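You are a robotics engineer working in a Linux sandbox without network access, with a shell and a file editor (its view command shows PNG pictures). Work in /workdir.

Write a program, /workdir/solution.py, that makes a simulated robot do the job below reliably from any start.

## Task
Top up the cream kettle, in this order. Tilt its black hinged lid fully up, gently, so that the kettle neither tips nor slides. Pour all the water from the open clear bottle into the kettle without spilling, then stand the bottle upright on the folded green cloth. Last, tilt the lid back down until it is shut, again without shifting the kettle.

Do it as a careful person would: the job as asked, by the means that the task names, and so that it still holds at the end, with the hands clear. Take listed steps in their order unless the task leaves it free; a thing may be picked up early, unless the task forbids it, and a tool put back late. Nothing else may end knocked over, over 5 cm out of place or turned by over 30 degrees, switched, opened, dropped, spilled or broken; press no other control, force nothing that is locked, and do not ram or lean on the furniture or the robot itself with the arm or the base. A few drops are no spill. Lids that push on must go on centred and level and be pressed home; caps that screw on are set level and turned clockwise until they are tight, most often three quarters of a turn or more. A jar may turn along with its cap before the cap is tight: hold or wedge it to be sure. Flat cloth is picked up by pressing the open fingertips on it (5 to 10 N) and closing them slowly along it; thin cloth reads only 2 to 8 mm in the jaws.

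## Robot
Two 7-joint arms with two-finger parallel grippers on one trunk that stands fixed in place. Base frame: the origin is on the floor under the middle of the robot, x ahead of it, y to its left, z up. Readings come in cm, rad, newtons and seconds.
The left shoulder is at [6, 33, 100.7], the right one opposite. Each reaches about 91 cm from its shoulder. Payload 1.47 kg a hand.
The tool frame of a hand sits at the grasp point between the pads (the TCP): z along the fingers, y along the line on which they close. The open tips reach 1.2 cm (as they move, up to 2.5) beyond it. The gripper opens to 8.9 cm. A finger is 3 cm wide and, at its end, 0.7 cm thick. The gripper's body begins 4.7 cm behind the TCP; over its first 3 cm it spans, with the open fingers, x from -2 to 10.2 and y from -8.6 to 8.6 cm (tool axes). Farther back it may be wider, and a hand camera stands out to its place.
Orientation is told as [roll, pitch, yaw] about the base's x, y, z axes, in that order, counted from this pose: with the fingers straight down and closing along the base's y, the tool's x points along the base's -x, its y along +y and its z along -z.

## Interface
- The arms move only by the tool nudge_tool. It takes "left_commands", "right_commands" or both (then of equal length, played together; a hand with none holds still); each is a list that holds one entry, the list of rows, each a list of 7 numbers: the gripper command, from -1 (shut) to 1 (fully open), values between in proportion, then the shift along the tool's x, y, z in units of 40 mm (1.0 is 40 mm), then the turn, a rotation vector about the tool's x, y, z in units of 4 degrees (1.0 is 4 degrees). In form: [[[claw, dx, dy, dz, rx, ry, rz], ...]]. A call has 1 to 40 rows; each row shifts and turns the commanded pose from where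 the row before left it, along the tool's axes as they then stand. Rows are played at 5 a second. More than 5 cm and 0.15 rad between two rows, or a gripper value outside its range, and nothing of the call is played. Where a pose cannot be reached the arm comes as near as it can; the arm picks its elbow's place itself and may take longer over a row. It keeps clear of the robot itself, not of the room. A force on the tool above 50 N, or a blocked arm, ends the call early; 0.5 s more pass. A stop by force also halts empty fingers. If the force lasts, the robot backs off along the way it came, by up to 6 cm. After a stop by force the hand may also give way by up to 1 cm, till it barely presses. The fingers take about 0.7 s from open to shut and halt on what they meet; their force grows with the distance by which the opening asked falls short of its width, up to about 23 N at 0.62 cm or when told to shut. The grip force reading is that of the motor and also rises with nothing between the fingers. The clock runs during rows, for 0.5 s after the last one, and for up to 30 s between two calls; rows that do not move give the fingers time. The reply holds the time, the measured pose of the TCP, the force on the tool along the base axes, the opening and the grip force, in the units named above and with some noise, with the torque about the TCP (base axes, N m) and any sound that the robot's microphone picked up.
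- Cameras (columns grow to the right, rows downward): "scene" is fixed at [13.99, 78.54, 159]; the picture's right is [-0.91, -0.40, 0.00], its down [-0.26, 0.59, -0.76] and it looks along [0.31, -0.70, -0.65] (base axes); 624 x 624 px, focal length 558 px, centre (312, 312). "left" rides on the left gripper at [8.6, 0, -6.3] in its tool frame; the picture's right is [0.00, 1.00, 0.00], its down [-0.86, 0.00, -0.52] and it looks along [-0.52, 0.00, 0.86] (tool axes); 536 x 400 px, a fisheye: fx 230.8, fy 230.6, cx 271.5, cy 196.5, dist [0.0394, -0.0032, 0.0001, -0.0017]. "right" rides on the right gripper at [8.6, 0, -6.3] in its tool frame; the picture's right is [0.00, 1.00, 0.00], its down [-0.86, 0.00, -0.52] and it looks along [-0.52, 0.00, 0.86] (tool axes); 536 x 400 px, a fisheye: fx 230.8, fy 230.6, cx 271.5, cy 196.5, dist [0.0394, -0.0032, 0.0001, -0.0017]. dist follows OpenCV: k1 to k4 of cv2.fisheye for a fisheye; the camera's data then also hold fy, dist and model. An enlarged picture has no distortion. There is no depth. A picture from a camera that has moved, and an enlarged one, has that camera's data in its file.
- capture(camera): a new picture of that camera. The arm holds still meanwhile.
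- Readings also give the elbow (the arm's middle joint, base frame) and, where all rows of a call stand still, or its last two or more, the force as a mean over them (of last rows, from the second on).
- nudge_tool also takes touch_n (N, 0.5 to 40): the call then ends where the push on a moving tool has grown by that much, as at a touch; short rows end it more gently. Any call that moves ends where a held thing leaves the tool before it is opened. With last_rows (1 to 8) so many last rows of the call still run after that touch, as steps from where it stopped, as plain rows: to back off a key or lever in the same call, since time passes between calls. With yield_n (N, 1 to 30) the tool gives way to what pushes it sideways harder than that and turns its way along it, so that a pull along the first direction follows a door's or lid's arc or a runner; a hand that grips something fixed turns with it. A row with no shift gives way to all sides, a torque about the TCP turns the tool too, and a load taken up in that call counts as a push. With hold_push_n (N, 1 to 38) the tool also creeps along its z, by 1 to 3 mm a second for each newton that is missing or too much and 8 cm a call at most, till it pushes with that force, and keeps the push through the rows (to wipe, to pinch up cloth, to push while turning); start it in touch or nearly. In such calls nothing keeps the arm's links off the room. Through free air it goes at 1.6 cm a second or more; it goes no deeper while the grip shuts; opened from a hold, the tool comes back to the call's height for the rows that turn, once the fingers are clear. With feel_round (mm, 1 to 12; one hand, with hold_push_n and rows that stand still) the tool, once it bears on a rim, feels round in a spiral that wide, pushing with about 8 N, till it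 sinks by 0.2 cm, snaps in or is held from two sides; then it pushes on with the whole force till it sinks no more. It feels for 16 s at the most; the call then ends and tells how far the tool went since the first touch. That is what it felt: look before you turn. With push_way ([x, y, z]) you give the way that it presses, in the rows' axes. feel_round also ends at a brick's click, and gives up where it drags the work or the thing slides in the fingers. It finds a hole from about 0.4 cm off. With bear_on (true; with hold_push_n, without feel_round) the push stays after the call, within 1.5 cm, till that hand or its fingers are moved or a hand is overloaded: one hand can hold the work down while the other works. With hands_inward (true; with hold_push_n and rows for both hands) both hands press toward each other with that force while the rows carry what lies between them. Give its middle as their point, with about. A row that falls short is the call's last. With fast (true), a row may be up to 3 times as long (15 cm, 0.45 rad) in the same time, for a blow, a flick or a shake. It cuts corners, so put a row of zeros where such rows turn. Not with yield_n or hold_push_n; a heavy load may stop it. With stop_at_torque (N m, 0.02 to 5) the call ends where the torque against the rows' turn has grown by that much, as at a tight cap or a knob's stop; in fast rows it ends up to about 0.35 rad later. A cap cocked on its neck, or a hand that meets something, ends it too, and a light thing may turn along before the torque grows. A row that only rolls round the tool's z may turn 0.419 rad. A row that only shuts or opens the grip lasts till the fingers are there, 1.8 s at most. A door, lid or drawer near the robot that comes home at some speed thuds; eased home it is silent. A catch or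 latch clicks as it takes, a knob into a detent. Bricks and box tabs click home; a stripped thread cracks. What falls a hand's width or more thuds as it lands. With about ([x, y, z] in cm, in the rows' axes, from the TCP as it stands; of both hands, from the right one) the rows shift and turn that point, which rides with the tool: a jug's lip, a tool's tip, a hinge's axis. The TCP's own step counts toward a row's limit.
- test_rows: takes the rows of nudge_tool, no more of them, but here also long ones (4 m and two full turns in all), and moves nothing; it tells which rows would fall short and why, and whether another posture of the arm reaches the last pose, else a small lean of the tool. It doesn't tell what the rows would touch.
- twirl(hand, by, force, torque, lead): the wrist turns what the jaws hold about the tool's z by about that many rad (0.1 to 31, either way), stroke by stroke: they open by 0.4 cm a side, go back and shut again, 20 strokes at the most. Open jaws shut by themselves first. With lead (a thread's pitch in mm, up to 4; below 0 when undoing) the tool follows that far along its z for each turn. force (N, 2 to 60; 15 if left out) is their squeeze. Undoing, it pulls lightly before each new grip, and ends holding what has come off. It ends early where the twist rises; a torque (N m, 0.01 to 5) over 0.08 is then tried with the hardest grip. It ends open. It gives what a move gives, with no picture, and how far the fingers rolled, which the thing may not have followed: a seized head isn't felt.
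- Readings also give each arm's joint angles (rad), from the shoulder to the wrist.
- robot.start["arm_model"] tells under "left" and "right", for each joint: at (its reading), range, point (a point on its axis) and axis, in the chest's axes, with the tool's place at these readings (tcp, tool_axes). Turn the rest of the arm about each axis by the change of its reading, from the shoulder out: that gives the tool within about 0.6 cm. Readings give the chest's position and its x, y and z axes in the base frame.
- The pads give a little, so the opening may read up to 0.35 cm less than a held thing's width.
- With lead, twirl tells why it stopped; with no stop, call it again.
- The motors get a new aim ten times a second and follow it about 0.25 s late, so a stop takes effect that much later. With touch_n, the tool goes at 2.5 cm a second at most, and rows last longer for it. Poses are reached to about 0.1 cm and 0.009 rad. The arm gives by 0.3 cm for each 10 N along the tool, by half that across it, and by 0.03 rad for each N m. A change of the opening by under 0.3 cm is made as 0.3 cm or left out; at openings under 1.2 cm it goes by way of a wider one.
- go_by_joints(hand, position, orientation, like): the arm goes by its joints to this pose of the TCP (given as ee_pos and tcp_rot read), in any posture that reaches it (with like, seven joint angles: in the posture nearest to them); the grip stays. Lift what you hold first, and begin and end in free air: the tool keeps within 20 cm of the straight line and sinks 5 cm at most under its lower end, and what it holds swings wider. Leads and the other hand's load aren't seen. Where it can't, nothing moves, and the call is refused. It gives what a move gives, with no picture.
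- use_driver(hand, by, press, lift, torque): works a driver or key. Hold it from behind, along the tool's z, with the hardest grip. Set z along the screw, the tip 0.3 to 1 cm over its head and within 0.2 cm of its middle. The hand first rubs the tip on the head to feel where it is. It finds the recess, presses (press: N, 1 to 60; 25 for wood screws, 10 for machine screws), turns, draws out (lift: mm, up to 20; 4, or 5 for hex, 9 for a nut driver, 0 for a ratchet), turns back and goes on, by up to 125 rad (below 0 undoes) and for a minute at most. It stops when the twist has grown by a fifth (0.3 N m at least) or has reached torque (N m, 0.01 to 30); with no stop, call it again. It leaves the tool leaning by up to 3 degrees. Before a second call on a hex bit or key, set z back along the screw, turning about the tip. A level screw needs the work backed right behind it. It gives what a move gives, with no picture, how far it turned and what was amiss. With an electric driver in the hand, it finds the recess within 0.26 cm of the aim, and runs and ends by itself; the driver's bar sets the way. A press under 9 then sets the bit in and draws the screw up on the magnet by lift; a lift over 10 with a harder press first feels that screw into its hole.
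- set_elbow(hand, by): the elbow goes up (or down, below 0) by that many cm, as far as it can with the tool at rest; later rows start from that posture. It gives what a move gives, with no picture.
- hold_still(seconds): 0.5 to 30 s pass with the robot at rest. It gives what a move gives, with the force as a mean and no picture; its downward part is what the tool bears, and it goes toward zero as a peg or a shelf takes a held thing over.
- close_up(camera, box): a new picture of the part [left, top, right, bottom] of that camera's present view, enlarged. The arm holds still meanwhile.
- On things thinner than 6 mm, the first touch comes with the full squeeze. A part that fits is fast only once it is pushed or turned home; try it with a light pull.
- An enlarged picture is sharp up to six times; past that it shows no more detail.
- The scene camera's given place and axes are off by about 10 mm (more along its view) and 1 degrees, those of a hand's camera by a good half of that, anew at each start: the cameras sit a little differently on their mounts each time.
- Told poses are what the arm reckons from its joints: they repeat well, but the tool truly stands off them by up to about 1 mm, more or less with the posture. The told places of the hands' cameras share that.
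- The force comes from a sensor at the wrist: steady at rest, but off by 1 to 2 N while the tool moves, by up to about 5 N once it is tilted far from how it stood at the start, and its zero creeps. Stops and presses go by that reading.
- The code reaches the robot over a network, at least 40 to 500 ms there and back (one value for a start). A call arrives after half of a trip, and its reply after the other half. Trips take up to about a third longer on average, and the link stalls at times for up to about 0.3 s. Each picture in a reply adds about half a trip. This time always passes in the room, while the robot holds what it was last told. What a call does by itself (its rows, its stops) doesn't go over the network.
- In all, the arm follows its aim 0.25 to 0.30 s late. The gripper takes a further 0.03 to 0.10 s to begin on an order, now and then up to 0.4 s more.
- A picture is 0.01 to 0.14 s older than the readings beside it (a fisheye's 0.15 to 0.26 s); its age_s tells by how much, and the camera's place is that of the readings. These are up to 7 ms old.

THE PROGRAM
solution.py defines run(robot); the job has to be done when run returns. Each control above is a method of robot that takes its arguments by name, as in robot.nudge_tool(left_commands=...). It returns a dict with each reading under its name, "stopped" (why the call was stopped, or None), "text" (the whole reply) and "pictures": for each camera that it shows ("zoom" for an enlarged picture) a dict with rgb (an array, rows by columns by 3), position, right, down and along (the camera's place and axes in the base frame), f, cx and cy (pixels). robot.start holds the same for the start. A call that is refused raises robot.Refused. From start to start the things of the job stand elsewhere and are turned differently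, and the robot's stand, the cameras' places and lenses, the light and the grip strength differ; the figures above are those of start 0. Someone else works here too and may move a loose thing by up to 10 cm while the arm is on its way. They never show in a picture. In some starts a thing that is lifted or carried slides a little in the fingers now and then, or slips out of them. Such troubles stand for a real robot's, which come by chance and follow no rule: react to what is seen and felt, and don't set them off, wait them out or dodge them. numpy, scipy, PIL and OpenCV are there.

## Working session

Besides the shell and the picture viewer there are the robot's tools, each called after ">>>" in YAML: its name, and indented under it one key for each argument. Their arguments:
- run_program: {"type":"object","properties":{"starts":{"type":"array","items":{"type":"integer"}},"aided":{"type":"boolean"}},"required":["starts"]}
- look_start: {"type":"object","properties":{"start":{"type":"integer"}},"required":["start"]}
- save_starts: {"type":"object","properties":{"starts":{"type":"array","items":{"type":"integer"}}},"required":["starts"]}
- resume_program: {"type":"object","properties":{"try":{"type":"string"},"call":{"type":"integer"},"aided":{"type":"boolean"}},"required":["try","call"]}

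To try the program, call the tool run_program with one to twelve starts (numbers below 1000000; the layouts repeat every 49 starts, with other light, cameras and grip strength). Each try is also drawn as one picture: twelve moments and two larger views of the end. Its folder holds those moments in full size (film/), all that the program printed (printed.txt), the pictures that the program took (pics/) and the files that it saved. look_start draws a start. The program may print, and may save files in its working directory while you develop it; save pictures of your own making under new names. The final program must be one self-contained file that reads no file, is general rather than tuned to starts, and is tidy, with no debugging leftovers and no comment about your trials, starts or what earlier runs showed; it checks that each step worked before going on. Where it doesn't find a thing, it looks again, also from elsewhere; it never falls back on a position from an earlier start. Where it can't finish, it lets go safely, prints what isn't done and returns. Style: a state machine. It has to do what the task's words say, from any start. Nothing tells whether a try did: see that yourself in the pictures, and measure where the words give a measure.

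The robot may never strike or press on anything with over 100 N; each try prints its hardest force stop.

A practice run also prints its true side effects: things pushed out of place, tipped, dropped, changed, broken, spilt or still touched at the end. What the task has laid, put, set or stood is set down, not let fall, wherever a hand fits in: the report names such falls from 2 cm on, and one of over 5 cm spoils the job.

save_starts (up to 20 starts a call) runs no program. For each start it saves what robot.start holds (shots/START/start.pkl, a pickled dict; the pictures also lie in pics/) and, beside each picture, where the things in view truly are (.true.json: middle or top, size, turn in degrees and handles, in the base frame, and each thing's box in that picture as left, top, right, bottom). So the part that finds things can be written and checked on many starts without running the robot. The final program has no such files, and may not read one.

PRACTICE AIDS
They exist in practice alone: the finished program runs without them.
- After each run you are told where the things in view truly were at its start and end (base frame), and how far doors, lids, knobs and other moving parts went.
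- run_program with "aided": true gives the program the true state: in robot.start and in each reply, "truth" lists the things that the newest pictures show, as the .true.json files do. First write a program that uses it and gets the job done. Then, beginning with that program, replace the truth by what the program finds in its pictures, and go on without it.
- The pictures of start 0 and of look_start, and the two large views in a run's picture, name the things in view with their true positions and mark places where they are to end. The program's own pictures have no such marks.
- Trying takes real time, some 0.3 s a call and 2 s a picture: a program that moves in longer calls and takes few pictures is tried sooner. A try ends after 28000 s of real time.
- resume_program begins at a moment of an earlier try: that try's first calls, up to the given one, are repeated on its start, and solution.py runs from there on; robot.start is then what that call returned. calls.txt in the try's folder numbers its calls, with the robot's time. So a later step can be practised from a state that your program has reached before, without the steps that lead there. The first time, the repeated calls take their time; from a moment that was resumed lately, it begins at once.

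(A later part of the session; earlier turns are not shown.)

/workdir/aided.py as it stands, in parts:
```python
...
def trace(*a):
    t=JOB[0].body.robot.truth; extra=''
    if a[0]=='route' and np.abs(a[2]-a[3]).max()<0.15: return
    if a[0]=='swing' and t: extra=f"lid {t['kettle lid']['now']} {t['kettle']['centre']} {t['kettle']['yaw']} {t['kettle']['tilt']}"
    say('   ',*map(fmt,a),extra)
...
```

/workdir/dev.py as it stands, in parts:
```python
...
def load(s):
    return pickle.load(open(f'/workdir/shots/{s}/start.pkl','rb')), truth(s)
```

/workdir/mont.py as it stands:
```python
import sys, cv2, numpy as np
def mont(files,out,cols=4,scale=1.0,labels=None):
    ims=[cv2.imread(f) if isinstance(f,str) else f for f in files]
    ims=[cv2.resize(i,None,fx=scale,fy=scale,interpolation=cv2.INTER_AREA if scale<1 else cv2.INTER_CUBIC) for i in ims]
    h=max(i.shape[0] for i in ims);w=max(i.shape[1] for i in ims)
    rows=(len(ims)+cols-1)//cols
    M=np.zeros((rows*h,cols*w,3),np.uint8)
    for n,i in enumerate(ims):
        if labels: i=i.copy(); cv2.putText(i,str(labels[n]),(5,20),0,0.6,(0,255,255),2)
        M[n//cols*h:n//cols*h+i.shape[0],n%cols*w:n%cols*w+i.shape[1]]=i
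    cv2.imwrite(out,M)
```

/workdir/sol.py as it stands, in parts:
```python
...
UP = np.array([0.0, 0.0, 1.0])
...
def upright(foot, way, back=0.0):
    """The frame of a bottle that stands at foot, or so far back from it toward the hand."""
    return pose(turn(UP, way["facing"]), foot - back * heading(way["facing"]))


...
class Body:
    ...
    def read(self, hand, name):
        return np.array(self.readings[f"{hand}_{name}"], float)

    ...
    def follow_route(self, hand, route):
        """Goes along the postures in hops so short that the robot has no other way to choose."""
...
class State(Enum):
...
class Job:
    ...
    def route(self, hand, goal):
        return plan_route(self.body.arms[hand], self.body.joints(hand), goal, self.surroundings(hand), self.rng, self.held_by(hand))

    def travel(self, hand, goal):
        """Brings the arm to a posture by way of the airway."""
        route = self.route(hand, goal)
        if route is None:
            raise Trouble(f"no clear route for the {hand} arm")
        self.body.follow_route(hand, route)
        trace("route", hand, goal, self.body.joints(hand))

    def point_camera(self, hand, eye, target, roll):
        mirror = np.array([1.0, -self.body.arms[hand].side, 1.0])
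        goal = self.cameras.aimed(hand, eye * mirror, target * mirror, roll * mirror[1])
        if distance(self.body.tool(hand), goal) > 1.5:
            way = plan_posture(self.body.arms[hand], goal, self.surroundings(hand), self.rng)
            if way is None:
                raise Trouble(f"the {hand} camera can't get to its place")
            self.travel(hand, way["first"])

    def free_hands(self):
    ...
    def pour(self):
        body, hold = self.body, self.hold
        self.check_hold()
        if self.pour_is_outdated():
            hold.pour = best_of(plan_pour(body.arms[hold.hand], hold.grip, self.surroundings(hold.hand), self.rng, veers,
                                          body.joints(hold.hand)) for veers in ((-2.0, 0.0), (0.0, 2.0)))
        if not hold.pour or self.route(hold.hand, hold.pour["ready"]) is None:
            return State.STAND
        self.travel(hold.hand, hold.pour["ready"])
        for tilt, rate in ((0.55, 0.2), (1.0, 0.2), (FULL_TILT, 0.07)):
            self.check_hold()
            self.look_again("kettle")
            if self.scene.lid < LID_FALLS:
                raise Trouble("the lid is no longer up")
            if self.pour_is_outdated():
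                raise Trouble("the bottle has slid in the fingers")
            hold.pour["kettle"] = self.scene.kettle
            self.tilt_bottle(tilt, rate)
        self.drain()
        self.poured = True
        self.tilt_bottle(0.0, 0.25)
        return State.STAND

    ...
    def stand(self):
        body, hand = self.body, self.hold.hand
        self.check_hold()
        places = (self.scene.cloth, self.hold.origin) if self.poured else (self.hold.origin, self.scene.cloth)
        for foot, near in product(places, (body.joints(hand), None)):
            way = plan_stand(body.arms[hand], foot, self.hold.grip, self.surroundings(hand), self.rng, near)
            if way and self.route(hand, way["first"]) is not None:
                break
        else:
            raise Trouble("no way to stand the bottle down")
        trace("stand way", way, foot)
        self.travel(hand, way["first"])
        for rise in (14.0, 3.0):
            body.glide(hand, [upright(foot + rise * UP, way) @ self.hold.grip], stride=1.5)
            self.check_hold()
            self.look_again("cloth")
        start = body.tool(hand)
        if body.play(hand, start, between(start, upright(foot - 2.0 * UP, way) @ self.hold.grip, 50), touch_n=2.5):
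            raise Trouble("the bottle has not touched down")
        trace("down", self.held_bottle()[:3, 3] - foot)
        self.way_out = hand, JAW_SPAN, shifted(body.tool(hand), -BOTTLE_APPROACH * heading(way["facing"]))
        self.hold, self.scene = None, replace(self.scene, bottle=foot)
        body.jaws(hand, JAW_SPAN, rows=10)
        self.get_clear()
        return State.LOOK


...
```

View /workdir/view/a.png

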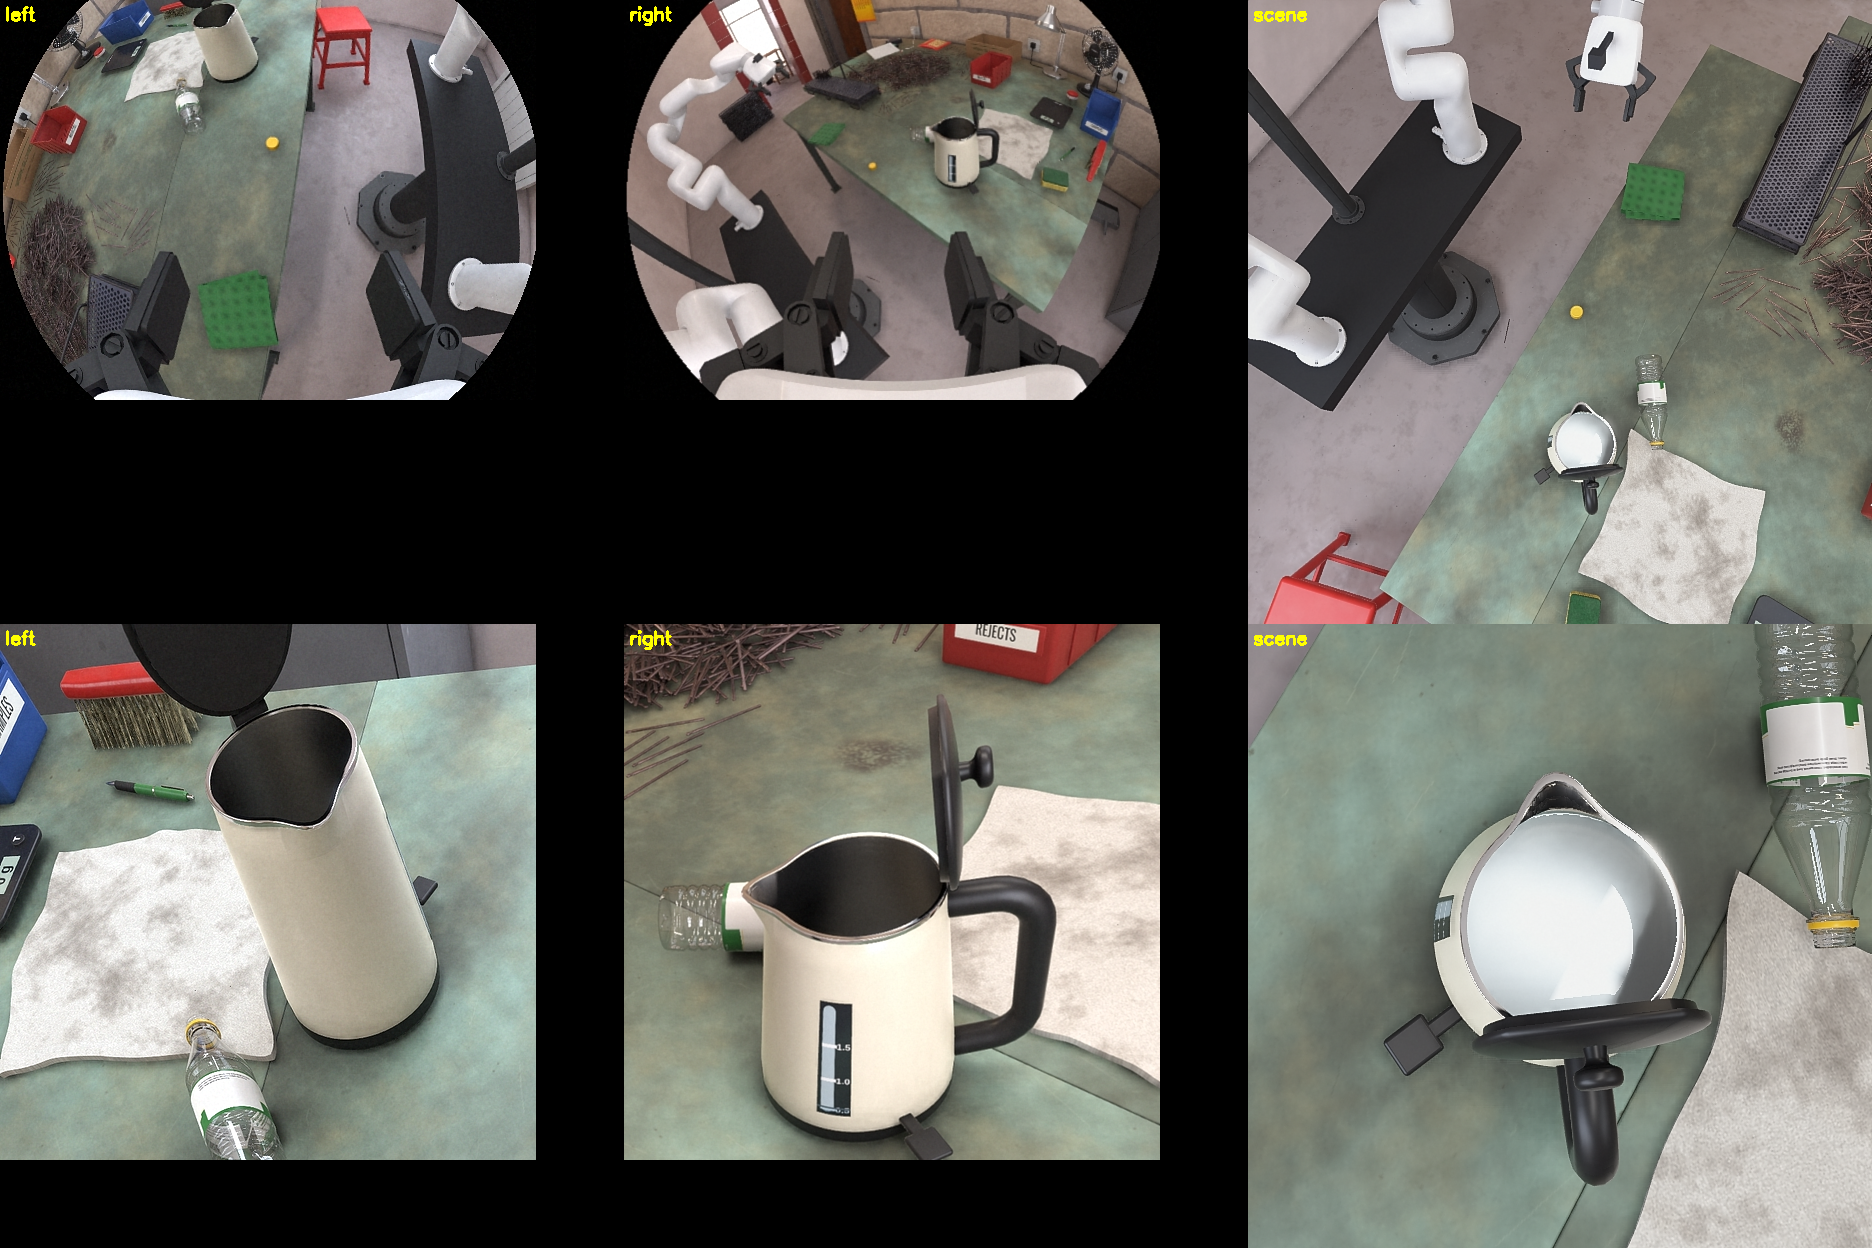

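```bash
cd /workdir && python - <<'EOF'
import pickle
L=pickle.load(open('runs/028_start18/log.pkl','rb'))
for n,k,r in L:
    if 'time_s' in r and 215<r['time_s']<288:
        t=[x for x in r.get('truth',[]) if x['name']=='water bottle']
        print(n,r['time_s'],r['left_ee_pos'],r['left_tcp_rot'],r['left_opening'],r['left_finger_force'],r['left_contact_force'],r['stopped'],t[0]['centre'] if t else '', [v for a,v in r.items() if 'heard' in a or 'sound' in a])
EOF
sed -n 180,192p runs/028_start18/calls.txt
```

```text
nudge_tool 215.7 [54.97, 14.92, 85.14] [0.002, 1.309, -2.578] 6.32 27.0 [0.4, -0.4, -0.2] None [55.4, 15.2, 86.6] []
nudge_tool 218.0 [54.97, 14.96, 87.12] [0.004, 1.309, -2.576] 6.32 26.8 [0.1, -0.3, -1.7] None [55.4, 15.2, 88.6] []
nudge_tool 223.4 [54.91, 14.83, 113.27] [0.004, 1.309, -2.576] 6.16 22.6 [0.4, -0.6, -1.7] None [55.2, 15.0, 114.7] []
go_by_joints 225.3 [66.34, 4.53, 111.88] [0.012, 1.302, -2.868] 6.16 22.5 [0.8, -0.3, -1.9] None [66.6, 4.6, 113.3] []
go_by_joints 226.6 [72.61, -2.41, 112.54] [-0.007, 1.302, 3.138] 6.16 22.2 [1.0, -0.1, -1.9] None [72.9, -2.4, 113.9] []
go_by_joints 227.8 [75.41, -9.94, 113.37] [-0.009, 1.309, 2.832] 6.16 22.3 [1.3, -0.1, -2.2] None [75.7, -10.0, 114.7] []
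nudge_tool 233.3 [75.45, -10.3, 104.26] [-1.007, 0.921, 1.908] 6.16 21.8 [1.0, -0.3, -2.1] None [75.7, -11.1, 105.4] []
nudge_tool 238.4 [75.57, -8.75, 100.2] [-1.224, 0.504, 1.762] 6.12 22.2 [0.9, -0.4, -1.9] None [75.6, -9.4, 100.6] []
nudge_tool 245.3 [76.1, -8.76, 100.06] [-1.307, 0.189, 1.756] 6.12 22.4 [0.8, -0.4, -2.0] None [76.1, -9.5, 100.2] []
nudge_tool 250.9 [76.03, -9.24, 102.07] [-1.405, -0.147, 1.752] 6.12 22.3 [0.9, -0.3, -2.0] None [76.1, -10.0, 102.0] []
nudge_tool 256.6 [75.87, -11.28, 105.3] [-1.513, -0.478, 1.78] 6.12 26.7 [0.7, -0.7, -1.1] None [76.0, -12.0, 104.9] []
nudge_tool 258.9 [75.8, -11.91, 106.17] [-1.545, -0.559, 1.796] 6.12 27.1 [1.0, -0.7, -1.1] None [75.9, -12.6, 105.7] []
hold_still 261.5 [75.8, -11.91, 106.18] [-1.545, -0.559, 1.796] 6.12 27.3 [1.0, -0.6, -1.2] None [75.9, -12.6, 105.7] []
hold_still 264.1 [75.8, -11.91, 106.18] [-1.545, -0.559, 1.796] 6.12 27.4 [1.0, -0.8, -1.1] None [75.9, -12.6, 105.7] []
nudge_tool 270.4 [75.97, -9.47, 100.87] [-1.18, 0.558, 1.803] 6.12 26.4 [0.9, -0.3, -1.4] None [76.0, -10.1, 101.3] []
nudge_tool 275.0 [75.98, -10.06, 113.62] [-0.014, 1.276, 2.826] 6.12 26.9 [1.3, -0.4, -1.3] None [76.1, -10.1, 114.4] []
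go_by_joints 278.5 [75.28, 0.11, 120.4] [0.004, 1.271, 2.822] 6.12 26.8 [1.0, -0.8, -1.4] None [75.5, 0.1, 121.2] []
go_by_joints 279.9 [75.6, 8.69, 121.44] [0.017, 1.269, 2.848] 0.0 21.3 [1.1, 3.0, 0.6] stopped (left hand): the held thing left the tool; the commanded pose is now the measured one [85.2, -7.9, 81.5] ['thud']
nudge_tool 283.9 [75.5, 8.24, 121.19] [0.026, 1.262, 2.85] 8.88 0.1 [1.2, -0.5, -0.9] None [84.2, -5.9, 79.2] []
nudge_tool 284.8 [75.62, 8.65, 121.41] [0.023, 1.274, 2.857] 8.88 0.1 [1.3, -0.4, -0.6] None [84.2, -5.9, 79.2] []
nudge_tool 285.7 [75.48, 8.75, 122.35] [0.004, 1.267, 2.84] 8.88 0.1 [1.1, -0.5, -0.7] None [84.2, -5.9, 79.2] []
go_by_joints 287.2 [73.88, 30.36, 125.77] [-0.387, 1.04, 2.806] 8.88 0.0 [0.6, 0.0, -0.6] None [84.2, -5.9, 79.2] []
180 264.1 s hold_still
181 264.3 s close_up
182 264.5 s close_up
183 270.4 s nudge_tool
184 275.0 s nudge_tool
185 275.2 s close_up
186 275.4 s close_up
187 278.5 s go_by_joints
188 279.9 s go_by_joints
189 283.9 s nudge_tool
190 284.8 s nudge_tool
191 285.7 s nudge_tool
192 287.2 s go_by_joints
```

```bash
cd /workdir && python - <<'EOF'
p='parts/z_job.py'; s=open(p).read()
s=s.replace('''        if not hold.pour or self.route(hold.hand, hold.pour["ready"]) is None:
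            return State.STAND
        self.travel(hold.hand, hold.pour["ready"])
''','''        route = hold.pour and self.route(hold.hand, hold.pour["ready"])
        if route is None:
            return State.STAND
        body.follow_route(hold.hand, route)
''')
s=s.replace('''            if way and self.route(hand, way["first"]) is not None:
                break
''','''            route = way and self.route(hand, way["first"])
            if route is not None:
                break
''')
s=s.replace('''        self.travel(hand, way["first"])
        for rise in (14.0, 3.0):''','''        body.follow_route(hand, route)
        for rise in (14.0, 4.0):''')
s=s.replace("upright(foot - 2.0 * UP, way) @ self.hold.grip, 50)","upright(foot - 2.0 * UP, way) @ self.hold.grip, 60)")
open(p,'w').write(s)
EOF
cat > build.sh <<'EOF'
#!/bin/sh
cd /workdir && cat parts/[a-z]_*.py > sol.py && grep -v '^ *trace(' sol.py > final.py
EOF
./build.sh; cat solution.py; cp solution.py stub.py; cp final.py solution.py; python -m pyflakes solution.py 2>&1 | head; python -c "import solution"; head -5 solution.py
```

```text
import sys; sys.path.insert(0,'/workdir')
import aided
def run(robot): aided.run(robot)
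python3.13: No module named pyflakes
from collections import Counter
from dataclasses import dataclass, field, replace
from enum import Enum
from functools import cached_property
from itertools import combinations, product
```

>>> run_program:
  starts: [79,80,81,82,83,84,85,86]

```text
start 79: the program ran to its end; ended at 490 s after 298 calls; force stops 0; side effects: none; picture: runs/029_start79/film.png
truly, at the start (base frame, cm): kettle lid middle [65.5, -19.8, 96.0], turned to -0.0 degrees (shut 0.0, open 82.0); water bottle middle [60.5, 0.8, 86.6], turned 133.0 degrees; kettle middle [62.9, -19.4, 85.8], turned 173.0 degrees; folded cleaning cloth middle [52.7, 18.3, 77.0], turned -176.0 degrees
truly, at the end (base frame, cm): kettle lid middle [65.5, -19.8, 96.0], turned to -0.0 degrees (shut 0.0, open 82.0); water bottle middle [52.7, 18.1, 88.7], turned 174.0 degrees; kettle middle [62.8, -19.4, 85.8], turned 173.0 degrees; folded cleaning cloth middle [52.7, 18.3, 77.0], turned -176.0 degrees
truly, parts that move: kettle lid turns from 0 (shut) to 82 (open) degrees: -0 at the start, -0 to 82 on the way, -0 at the end; kettle switch turns from 0 (shut) to 14 (open) degrees: 0 at the start, 0 to 0 on the way, 0 at the end
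0 s: survey the bench
58 s: see what is left to do
58 s: tilt the lid up
170 s: see what is left to do
175 s: take the bottle
249 s: pour the water into the kettle
308 s: stand the bottle down
353 s: see what is left to do
367 s: tilt the lid shut
469 s: see what is left to do
The kettle is topped up and shut, and the bottle stands on the cloth.

start 80: the program ran to its end; ended at 645 s after 445 calls; force stops 0; side effects: none; picture: runs/029_start80/film.png
truly, at the start (base frame, cm): kettle lid middle [63.8, -28.1, 95.9], turned to -0.0 degrees (shut 0.0, open 82.0); water bottle middle [77.9, -5.8, 86.6], turned -148.0 degrees; kettle middle [61.0, -28.4, 85.8], turned -172.0 degrees; folded cleaning cloth middle [61.5, 36.2, 77.0], turned 37.0 degrees
truly, at the end (base frame, cm): kettle lid middle [63.7, -28.1, 95.9], turned to -0.0 degrees (shut 0.0, open 82.0); water bottle middle [61.4, 36.5, 88.7], turned -77.0 degrees; kettle middle [60.9, -28.5, 85.8], turned -172.0 degrees; folded cleaning cloth middle [61.5, 36.2, 77.0], turned 37.0 degrees
truly, parts that move: kettle lid turns from 0 (shut) to 82 (open) degrees: -0 at the start, -0 to 82 on the way, -0 at the end; kettle switch turns from 0 (shut) to 14 (open) degrees: -0 at the start, -0 to -0 on the way, 0 at the end
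0 s: survey the bench
53 s: see what is left to do
53 s: tilt the lid up
  the kettle or its lid is no longer as it was
96 s: get clear
103 s: see what is left to do
111 s: tilt the lid up
  the kettle or its lid is no longer as it was
148 s: get clear
155 s: see what is left to do
161 s: tilt the lid up
  the kettle or its lid is no longer as it was
194 s: get clear
201 s: see what is left to do
209 s: tilt the lid up
  the kettle or its lid is no longer as it was
243 s: get clear
249 s: see what is left to do
255 s: tilt the lid up
358 s: see what is left to do
376 s: take the bottle
433 s: pour the water into the kettle
483 s: stand the bottle down
523 s: see what is left to do
534 s: tilt the lid shut
631 s: see what is left to do
The kettle is topped up and shut, and the bottle stands on the cloth.

start 81: the program ran to its end; ended at 441 s after 286 calls; force stops 0; side effects: none; picture: runs/029_start81/film.png
truly, at the start (base frame, cm): kettle lid middle [60.4, -18.6, 95.9], turned to -0.0 degrees (shut 0.0, open 82.0); water bottle middle [64.6, 8.9, 86.6], turned -114.0 degrees; kettle middle [62.7, -16.9, 85.8], turned 37.0 degrees; folded cleaning cloth middle [58.6, 28.6, 77.0], turned 117.0 degrees
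truly, at the end (base frame, cm): kettle lid middle [60.5, -18.5, 95.9], turned to -0.0 degrees (shut 0.0, open 82.0); water bottle middle [58.2, 28.7, 88.7], turned -109.0 degrees; kettle middle [62.8, -16.9, 85.8], turned 37.0 degrees; folded cleaning cloth middle [58.6, 28.6, 77.0], turned 117.0 degrees
truly, parts that move: kettle lid turns from 0 (shut) to 82 (open) degrees: -0 at the start, -0 to 82 on the way, -0 at the end; kettle switch turns from 0 (shut) to 14 (open) degrees: -0 at the start, -0 to -0 on the way, 0 at the end
0 s: survey the bench
55 s: see what is left to do
55 s: tilt the lid up
159 s: see what is left to do
167 s: take the bottle
229 s: pour the water into the kettle
279 s: stand the bottle down
318 s: see what is left to do
329 s: tilt the lid shut
425 s: see what is left to do
The kettle is topped up and shut, and the bottle stands on the cloth.

start 82: the program ran to its end; ended at 482 s after 305 calls; force stops 0; side effects: none; picture: runs/029_start82/film.png
truly, at the start (base frame, cm): kettle lid middle [78.7, -19.4, 96.0], turned to -0.0 degrees (shut 0.0, open 82.0); water bottle middle [77.3, 8.5, 86.6], turned -122.0 degrees; kettle middle [78.4, -22.3, 85.9], turned -99.0 degrees; folded cleaning cloth middle [66.8, 44.0, 77.0], turned -162.0 degrees
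truly, at the end (base frame, cm): kettle lid middle [78.6, -19.5, 96.0], turned to -0.0 degrees (shut 0.0, open 82.0); water bottle middle [66.7, 44.0, 88.7], turned -86.0 degrees; kettle middle [78.3, -22.3, 85.9], turned -99.0 degrees; folded cleaning cloth middle [66.8, 44.0, 77.0], turned -162.0 degrees
truly, parts that move: kettle lid turns from 0 (shut) to 82 (open) degrees: -0 at the start, -0 to 82 on the way, -0 at the end; kettle switch turns from 0 (shut) to 14 (open) degrees: 0 at the start, 0 to 0 on the way, 0 at the end
0 s: survey the bench
60 s: see what is left to do
60 s: tilt the lid up
169 s: see what is left to do
177 s: take the bottle
247 s: pour the water into the kettle
302 s: stand the bottle down
347 s: see what is left to do
359 s: tilt the lid shut
466 s: see what is left to do
The kettle is topped up and shut, and the bottle stands on the cloth.

start 83: the program ran to its end; ended at 506 s after 314 calls; force stops 0; side effects: none; picture: runs/029_start83/film.png
truly, at the start (base frame, cm): kettle lid middle [65.6, -29.2, 95.9], turned to -0.0 degrees (shut 0.0, open 82.0); water bottle middle [56.2, 19.7, 86.6], turned 61.0 degrees; kettle middle [64.0, -26.8, 85.8], turned 124.0 degrees; folded cleaning cloth middle [53.0, 36.6, 77.0], turned 3.0 degrees
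truly, at the end (base frame, cm): kettle lid middle [65.5, -29.1, 95.9], turned to -0.0 degrees (shut 0.0, open 82.0); water bottle middle [53.1, 36.9, 88.7], turned 81.0 degrees; kettle middle [64.0, -26.7, 85.8], turned 124.0 degrees; folded cleaning cloth middle [53.0, 36.6, 77.0], turned 3.0 degrees
truly, parts that move: kettle lid turns from 0 (shut) to 82 (open) degrees: -0 at the start, -0 to 81.9 on the way, -0 at the end; kettle switch turns from 0 (shut) to 14 (open) degrees: -0 at the start, -0 to -0 on the way, 0 at the end
0 s: survey the bench
68 s: see what is left to do
68 s: tilt the lid up
176 s: see what is left to do
184 s: take the bottle
268 s: pour the water into the kettle
332 s: stand the bottle down
383 s: see what is left to do
396 s: tilt the lid shut
492 s: see what is left to do
The kettle is topped up and shut, and the bottle stands on the cloth.

start 84: the program ran to its end; ended at 580 s after 349 calls; force stops 0; side effects: none; picture: runs/029_start84/film.png
truly, at the start (base frame, cm): kettle lid middle [68.2, -31.1, 95.9], turned to -0.0 degrees (shut 0.0, open 82.0); water bottle middle [74.4, -0.4, 86.6], turned -95.0 degrees; kettle middle [66.0, -32.9, 85.8], turned -139.0 degrees; folded cleaning cloth middle [54.8, 38.6, 77.0], turned -33.0 degrees
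truly, at the end (base frame, cm): kettle lid middle [67.5, -31.3, 95.9], turned to -0.0 degrees (shut 0.0, open 82.0); water bottle middle [54.7, 38.7, 88.7], turned -148.0 degrees; kettle middle [65.3, -33.1, 85.8], turned -138.0 degrees; folded cleaning cloth middle [54.8, 38.6, 77.0], turned -33.0 degrees
truly, parts that move: kettle lid turns from 0 (shut) to 82 (open) degrees: -0 at the start, -0 to 82 on the way, -0 at the end; kettle switch turns from 0 (shut) to 14 (open) degrees: -0 at the start, -0 to -0 on the way, 0 at the end
0 s: survey the bench
61 s: see what is left to do
61 s: tilt the lid up
  the right arm has taken another posture than it was to
108 s: get clear
108 s: see what is left to do
116 s: tilt the lid up
225 s: see what is left to do
231 s: take the bottle
300 s: pour the water into the kettle
366 s: stand the bottle down
415 s: see what is left to do
418 s: tilt the lid shut
  the right hand fell short of its aim
533 s: get clear
  the right hand fell short of its aim
538 s: get clear
  the right hand fell short of its aim
542 s: get clear
  the right hand fell short of its aim
546 s: get clear
  the right hand fell short of its aim
550 s: get clear
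  the right hand fell short of its aim
  the right hand fell short of its aim
  the right hand fell short of its aim
Could not get clear. Not done: shutting the lid.

start 85: the program ran to its end; ended at 434 s after 314 calls; force stops 0; side effects: none; picture: runs/029_start85/film.png
truly, at the start (base frame, cm): kettle lid middle [72.8, -25.4, 95.9], turned to -0.0 degrees (shut 0.0, open 82.0); water bottle middle [67.5, 4.5, 86.6], turned -176.0 degrees; kettle middle [70.8, -23.4, 85.8], turned 136.0 degrees; folded cleaning cloth middle [62.0, 28.6, 77.0], turned -139.0 degrees
truly, at the end (base frame, cm): kettle lid middle [72.7, -25.3, 95.9], turned to -0.0 degrees (shut 0.0, open 82.0); water bottle middle [62.7, 28.5, 88.7], turned -161.0 degrees; kettle middle [70.7, -23.4, 85.8], turned 137.0 degrees; folded cleaning cloth middle [62.0, 28.6, 77.0], turned -139.0 degrees
truly, parts that move: kettle lid turns from 0 (shut) to 82 (open) degrees: -0 at the start, -0 to 82 on the way, -0 at the end; kettle switch turns from 0 (shut) to 14 (open) degrees: -0 at the start, -0 to -0 on the way, 0 at the end
0 s: survey the bench
50 s: see what is left to do
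50 s: tilt the lid up
152 s: see what is left to do
161 s: take the bottle
226 s: pour the water into the kettle
279 s: stand the bottle down
320 s: see what is left to do
330 s: tilt the lid shut
423 s: see what is left to do
The kettle is topped up and shut, and the bottle stands on the cloth.

start 86: the program ran to its end; ended at 423 s after 294 calls; force stops 0; side effects: none; picture: runs/029_start86/film.png
truly, at the start (base frame, cm): kettle lid middle [68.4, -24.5, 95.9], turned to -0.0 degrees (shut 0.0, open 82.0); water bottle middle [67.9, 0.3, 86.6], turned -153.0 degrees; kettle middle [67.8, -27.2, 85.8], turned -100.0 degrees; folded cleaning cloth middle [70.7, 18.3, 77.0], turned -166.0 degrees
truly, at the end (base frame, cm): kettle lid middle [68.6, -24.6, 95.9], turned to -0.0 degrees (shut 0.0, open 82.0); water bottle middle [70.4, 18.5, 88.7], turned -137.0 degrees; kettle middle [68.0, -27.4, 85.8], turned -100.0 degrees; folded cleaning cloth middle [70.7, 18.3, 77.0], turned -166.0 degrees
truly, parts that move: kettle lid turns from 0 (shut) to 82 (open) degrees: -0 at the start, -0 to 82 on the way, -0 at the end; kettle switch turns from 0 (shut) to 14 (open) degrees: -0 at the start, -0 to -0 on the way, 0 at the end
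0 s: survey the bench
51 s: see what is left to do
51 s: tilt the lid up
146 s: see what is left to do
153 s: take the bottle
212 s: pour the water into the kettle
259 s: stand the bottle down
295 s: see what is left to do
306 s: tilt the lid shut
408 s: see what is left to do
The kettle is topped up and shut, and the bottle stands on the cloth.
```

View /workdir/runs/029_start84/film.png

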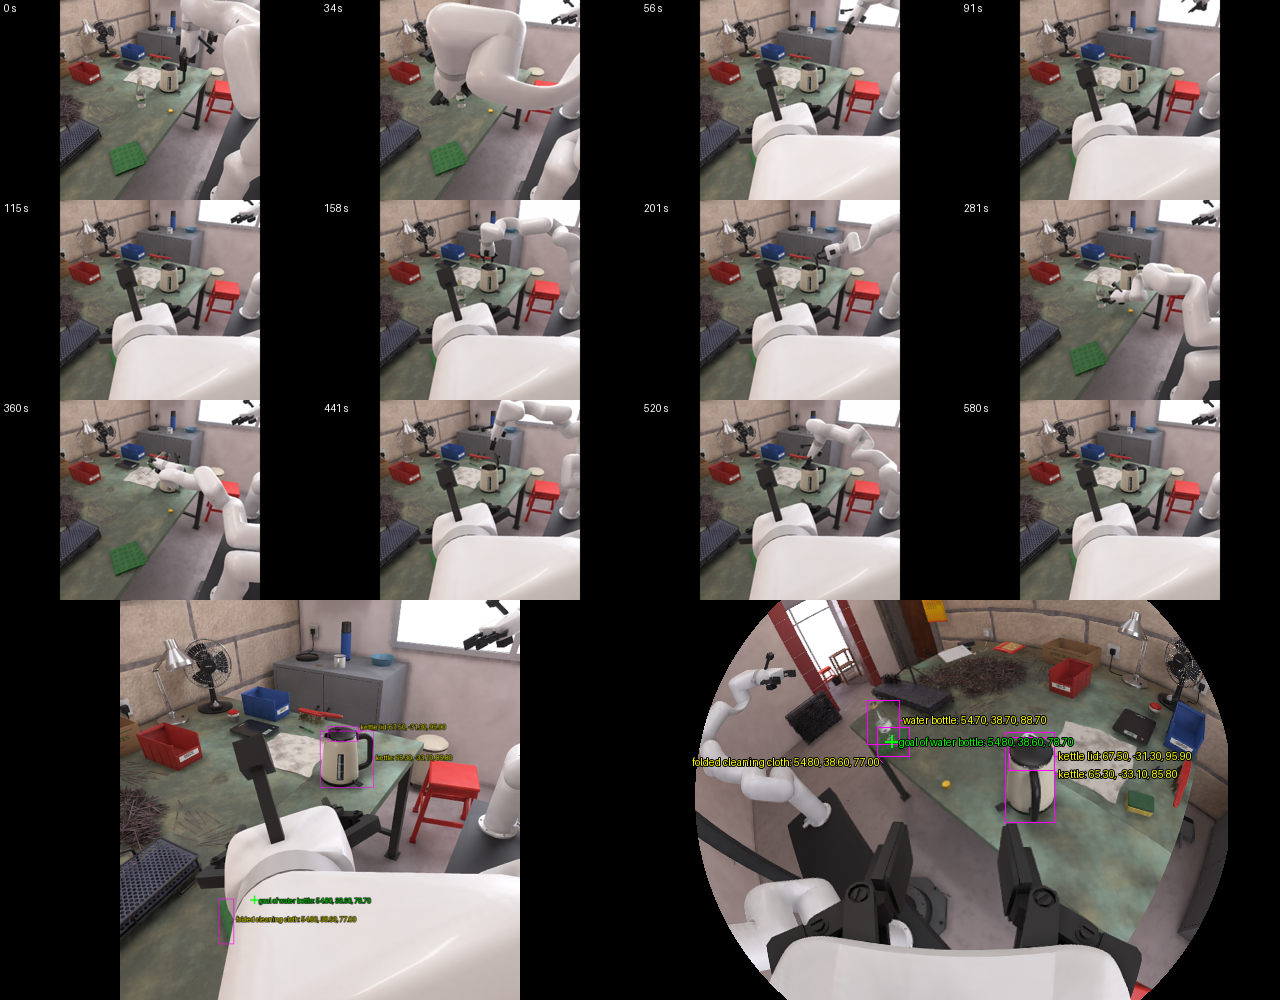

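```bash
cd /workdir; ls runs/029_start84; tail -60 runs/029_start84/calls.txt | tr '\n' ';'; echo; sed -n 55,100p runs/029_start80/calls.txt | tr '\n' ';'; ls runs/029_start80/pics | sed -n 30,80p | tr '\n' ' '
```

```text
calls.txt
film
film.png
pics
printed.txt
solution.py
290 471.8 s nudge_tool;291 472.2 s close_up;292 472.6 s close_up;293 473.0 s close_up;294 476.1 s nudge_tool;295 478.4 s hold_still;296 481.7 s nudge_tool;297 483.4 s nudge_tool;298 485.0 s nudge_tool;299 486.7 s nudge_tool;300 488.4 s nudge_tool;301 490.0 s nudge_tool;302 491.7 s nudge_tool;303 493.3 s nudge_tool;304 495.1 s nudge_tool;305 496.8 s nudge_tool;306 499.2 s nudge_tool;307 500.9 s nudge_tool;308 502.5 s nudge_tool;309 504.2 s nudge_tool;310 505.9 s nudge_tool;311 507.5 s nudge_tool;312 509.2 s nudge_tool;313 510.9 s nudge_tool;314 512.5 s nudge_tool;315 515.0 s nudge_tool;316 516.6 s nudge_tool;317 518.3 s nudge_tool;318 520.2 s nudge_tool;319 521.9 s nudge_tool;320 523.8 s nudge_tool;321 525.6 s nudge_tool;322 527.3 s nudge_tool;323 528.4 s nudge_tool;324 531.1 s nudge_tool;325 533.2 s nudge_tool;326 535.9 s nudge_tool;327 537.8 s nudge_tool;328 540.4 s nudge_tool;329 542.0 s nudge_tool;330 544.7 s nudge_tool;331 546.1 s nudge_tool;332 548.8 s nudge_tool;333 550.2 s nudge_tool;334 553.0 s nudge_tool;335 554.2 s nudge_tool;336 556.9 s nudge_tool;337 558.3 s nudge_tool;338 561.0 s nudge_tool;339 562.2 s nudge_tool;340 564.4 s go_by_joints;341 565.9 s go_by_joints;342 567.5 s go_by_joints;343 569.2 s go_by_joints;344 570.9 s go_by_joints;345 572.3 s go_by_joints;346 574.5 s go_by_joints;347 576.1 s go_by_joints;348 577.7 s go_by_joints;349 579.8 s go_by_joints;
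55 77.1 s go_by_joints;56 78.5 s go_by_joints;57 79.9 s go_by_joints;58 82.2 s hold_still;59 83.5 s go_by_joints;60 84.9 s go_by_joints;61 86.4 s go_by_joints;62 87.5 s go_by_joints;63 89.6 s hold_still;64 89.7 s close_up;65 90.0 s close_up;66 90.1 s close_up;67 96.2 s nudge_tool;68 96.3 s close_up;69 96.5 s capture;70 96.8 s close_up;71 99.5 s nudge_tool;72 100.4 s nudge_tool;73 103.0 s nudge_tool;74 104.6 s go_by_joints;75 106.7 s go_by_joints;76 108.1 s go_by_joints;77 109.4 s go_by_joints;78 111.2 s go_by_joints;79 111.3 s capture;80 111.5 s capture;81 111.7 s capture;82 112.5 s close_up;83 112.7 s close_up;84 112.9 s close_up;85 118.0 s close_up;86 118.2 s close_up;87 118.4 s close_up;88 122.4 s nudge_tool;89 124.0 s go_by_joints;90 125.3 s go_by_joints;91 126.8 s go_by_joints;92 128.2 s go_by_joints;93 129.6 s go_by_joints;94 131.4 s go_by_joints;95 133.6 s hold_still;96 135.0 s go_by_joints;97 137.1 s go_by_joints;98 138.4 s go_by_joints;99 139.8 s go_by_joints;100 141.9 s hold_still;057_zoom.png 058_zoom.json 058_zoom.png 059_zoom.json 059_zoom.png 060_zoom.json 060_zoom.png 062_zoom.json 062_zoom.png 078_zoom.json 078_zoom.png 079_zoom.json 079_zoom.png 081_zoom.json 081_zoom.png 084_zoom.json 084_zoom.png 085_right.json 085_right.png 086_zoom.json 086_zoom.png 097_left.json 097_left.png 098_right.json 098_right.png 099_scene.json 099_scene.png 100_zoom.json 100_zoom.png 101_zoom.json 101_zoom.png 102_zoom.json 102_zoom.png 103_zoom.json 103_zoom.png 105_zoom.json 105_zoom.png 106_zoom.json 106_zoom.png 123_zoom.json 123_zoom.png 124_zoom.json 124_zoom.png 125_zoom.json 125_zoom.png 127_zoom.json 127_zoom.png 128_right.json 128_right.png 129_zoom.json 129_zoom.png 
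```

```bash
cd /workdir && cp stub.py solution.py && python - <<'EOF'
import cv2,glob
from mont import mont
fs=['079_zoom','081_zoom','084_zoom','085_right','086_zoom','098_right','099_scene','097_left']
mont([cv2.imread(f'runs/029_start80/pics/{f}.png') for f in fs],'view/a.png',4,0.75,fs)
EOF
```

```text
(no output)
```

View /workdir/view/a.png

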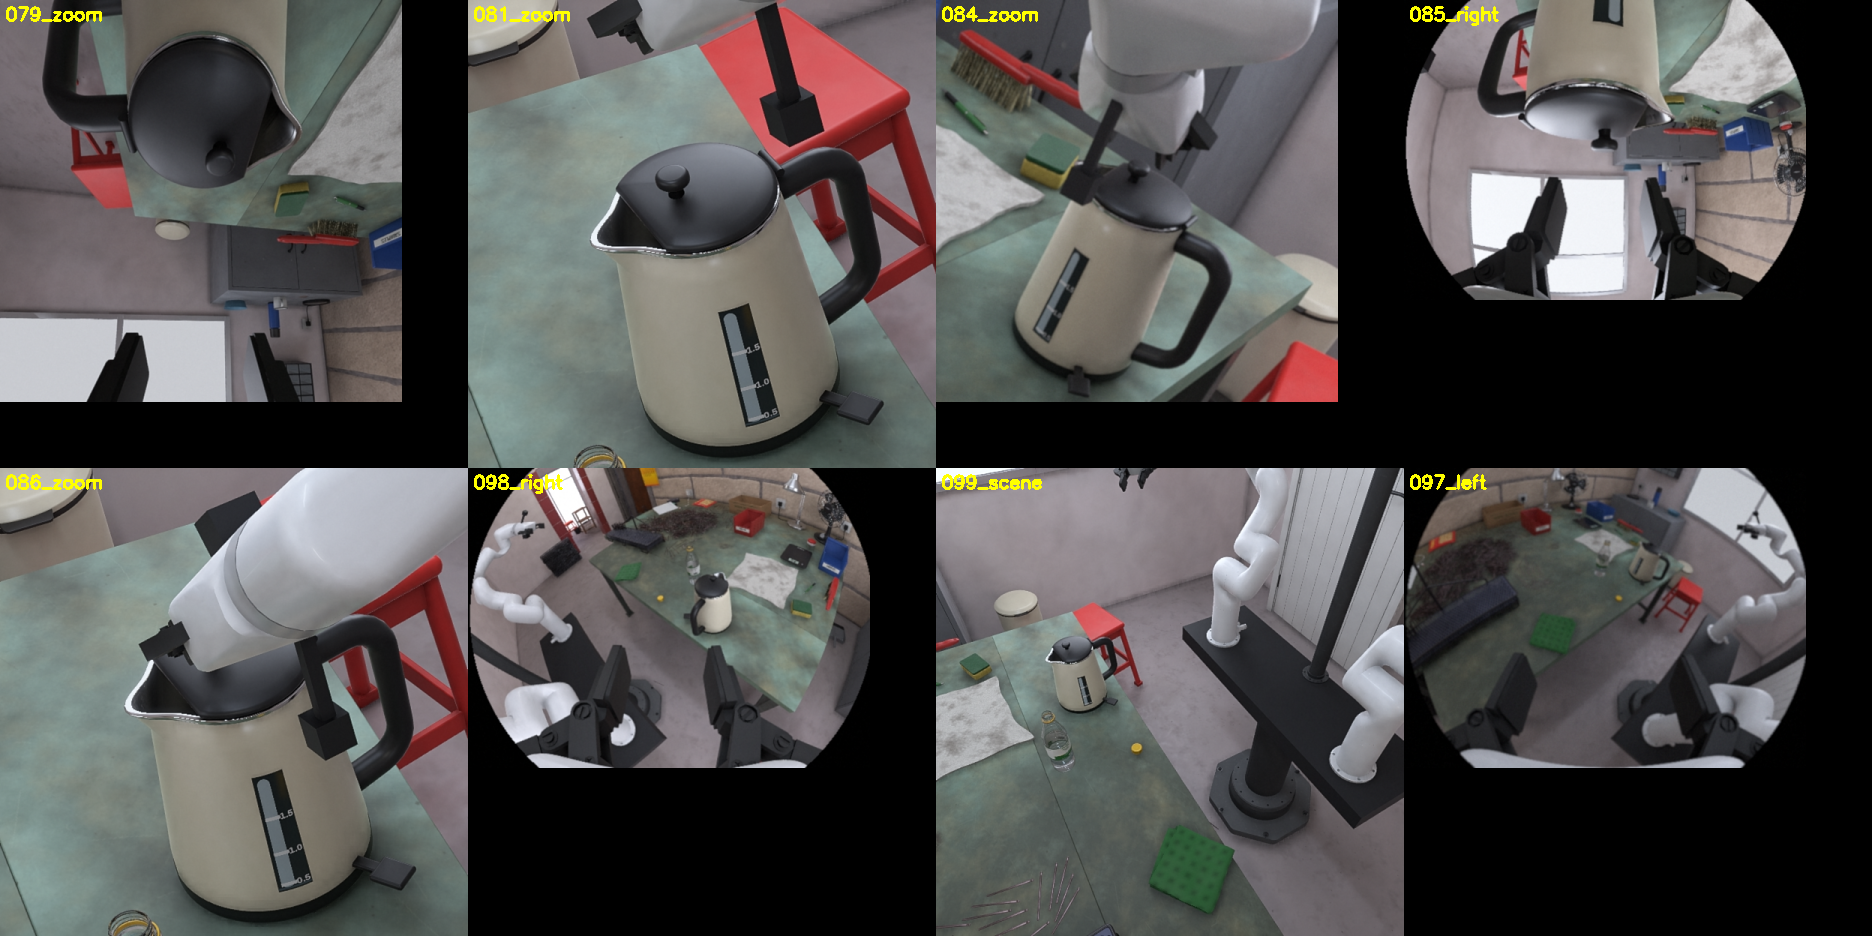

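>>> run_program:
  starts: [80,84]
  aided: true

```text
start 80: the program ran to its end; ended at 572 s after 391 calls; force stops 0; side effects: none; picture: runs/030_start80/film.png
truly, at the start (base frame, cm): kettle lid middle [63.8, -28.1, 95.9], turned to -0.0 degrees (shut 0.0, open 82.0); water bottle middle [77.9, -5.8, 86.6], turned -148.0 degrees; kettle middle [61.0, -28.4, 85.8], turned -172.0 degrees; folded cleaning cloth middle [61.5, 36.2, 77.0], turned 37.0 degrees
truly, at the end (base frame, cm): kettle lid middle [63.7, -28.2, 95.9], turned to -0.0 degrees (shut 0.0, open 82.0); water bottle middle [61.6, 36.7, 88.7], turned -72.0 degrees; kettle middle [60.9, -28.5, 85.8], turned -173.0 degrees; folded cleaning cloth middle [61.5, 36.2, 77.0], turned 37.0 degrees
truly, parts that move: kettle lid turns from 0 (shut) to 82 (open) degrees: -0 at the start, -0 to 82 on the way, -0 at the end; kettle switch turns from 0 (shut) to 14 (open) degrees: -0 at the start, -0 to -0 on the way, 0 at the end
  the kettle or its lid is no longer as it was
  the kettle or its lid is no longer as it was
  the kettle or its lid is no longer as it was
The kettle is topped up and shut, and the bottle stands on the cloth.

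start 84: the program ran to its end; ended at 546 s after 336 calls; force stops 0; side effects: none; picture: runs/030_start84/film.png
truly, at the start (base frame, cm): kettle lid middle [68.2, -31.1, 95.9], turned to -0.0 degrees (shut 0.0, open 82.0); water bottle middle [74.4, -0.4, 86.6], turned -95.0 degrees; kettle middle [66.0, -32.9, 85.8], turned -139.0 degrees; folded cleaning cloth middle [54.8, 38.6, 77.0], turned -33.0 degrees
truly, at the end (base frame, cm): kettle lid middle [67.9, -31.1, 95.9], turned to -0.0 degrees (shut 0.0, open 82.0); water bottle middle [54.7, 38.7, 88.7], turned -149.0 degrees; kettle middle [65.8, -33.0, 85.8], turned -138.0 degrees; folded cleaning cloth middle [54.8, 38.6, 77.0], turned -33.0 degrees
truly, parts that move: kettle lid turns from 0 (shut) to 82 (open) degrees: -0 at the start, -0 to 82 on the way, -0 at the end; kettle switch turns from 0 (shut) to 14 (open) degrees: -0 at the start, -0 to -0 on the way, 0 at the end
  the right arm has taken another posture than it was to
The kettle is topped up and shut, and the bottle stands on the cloth.
```

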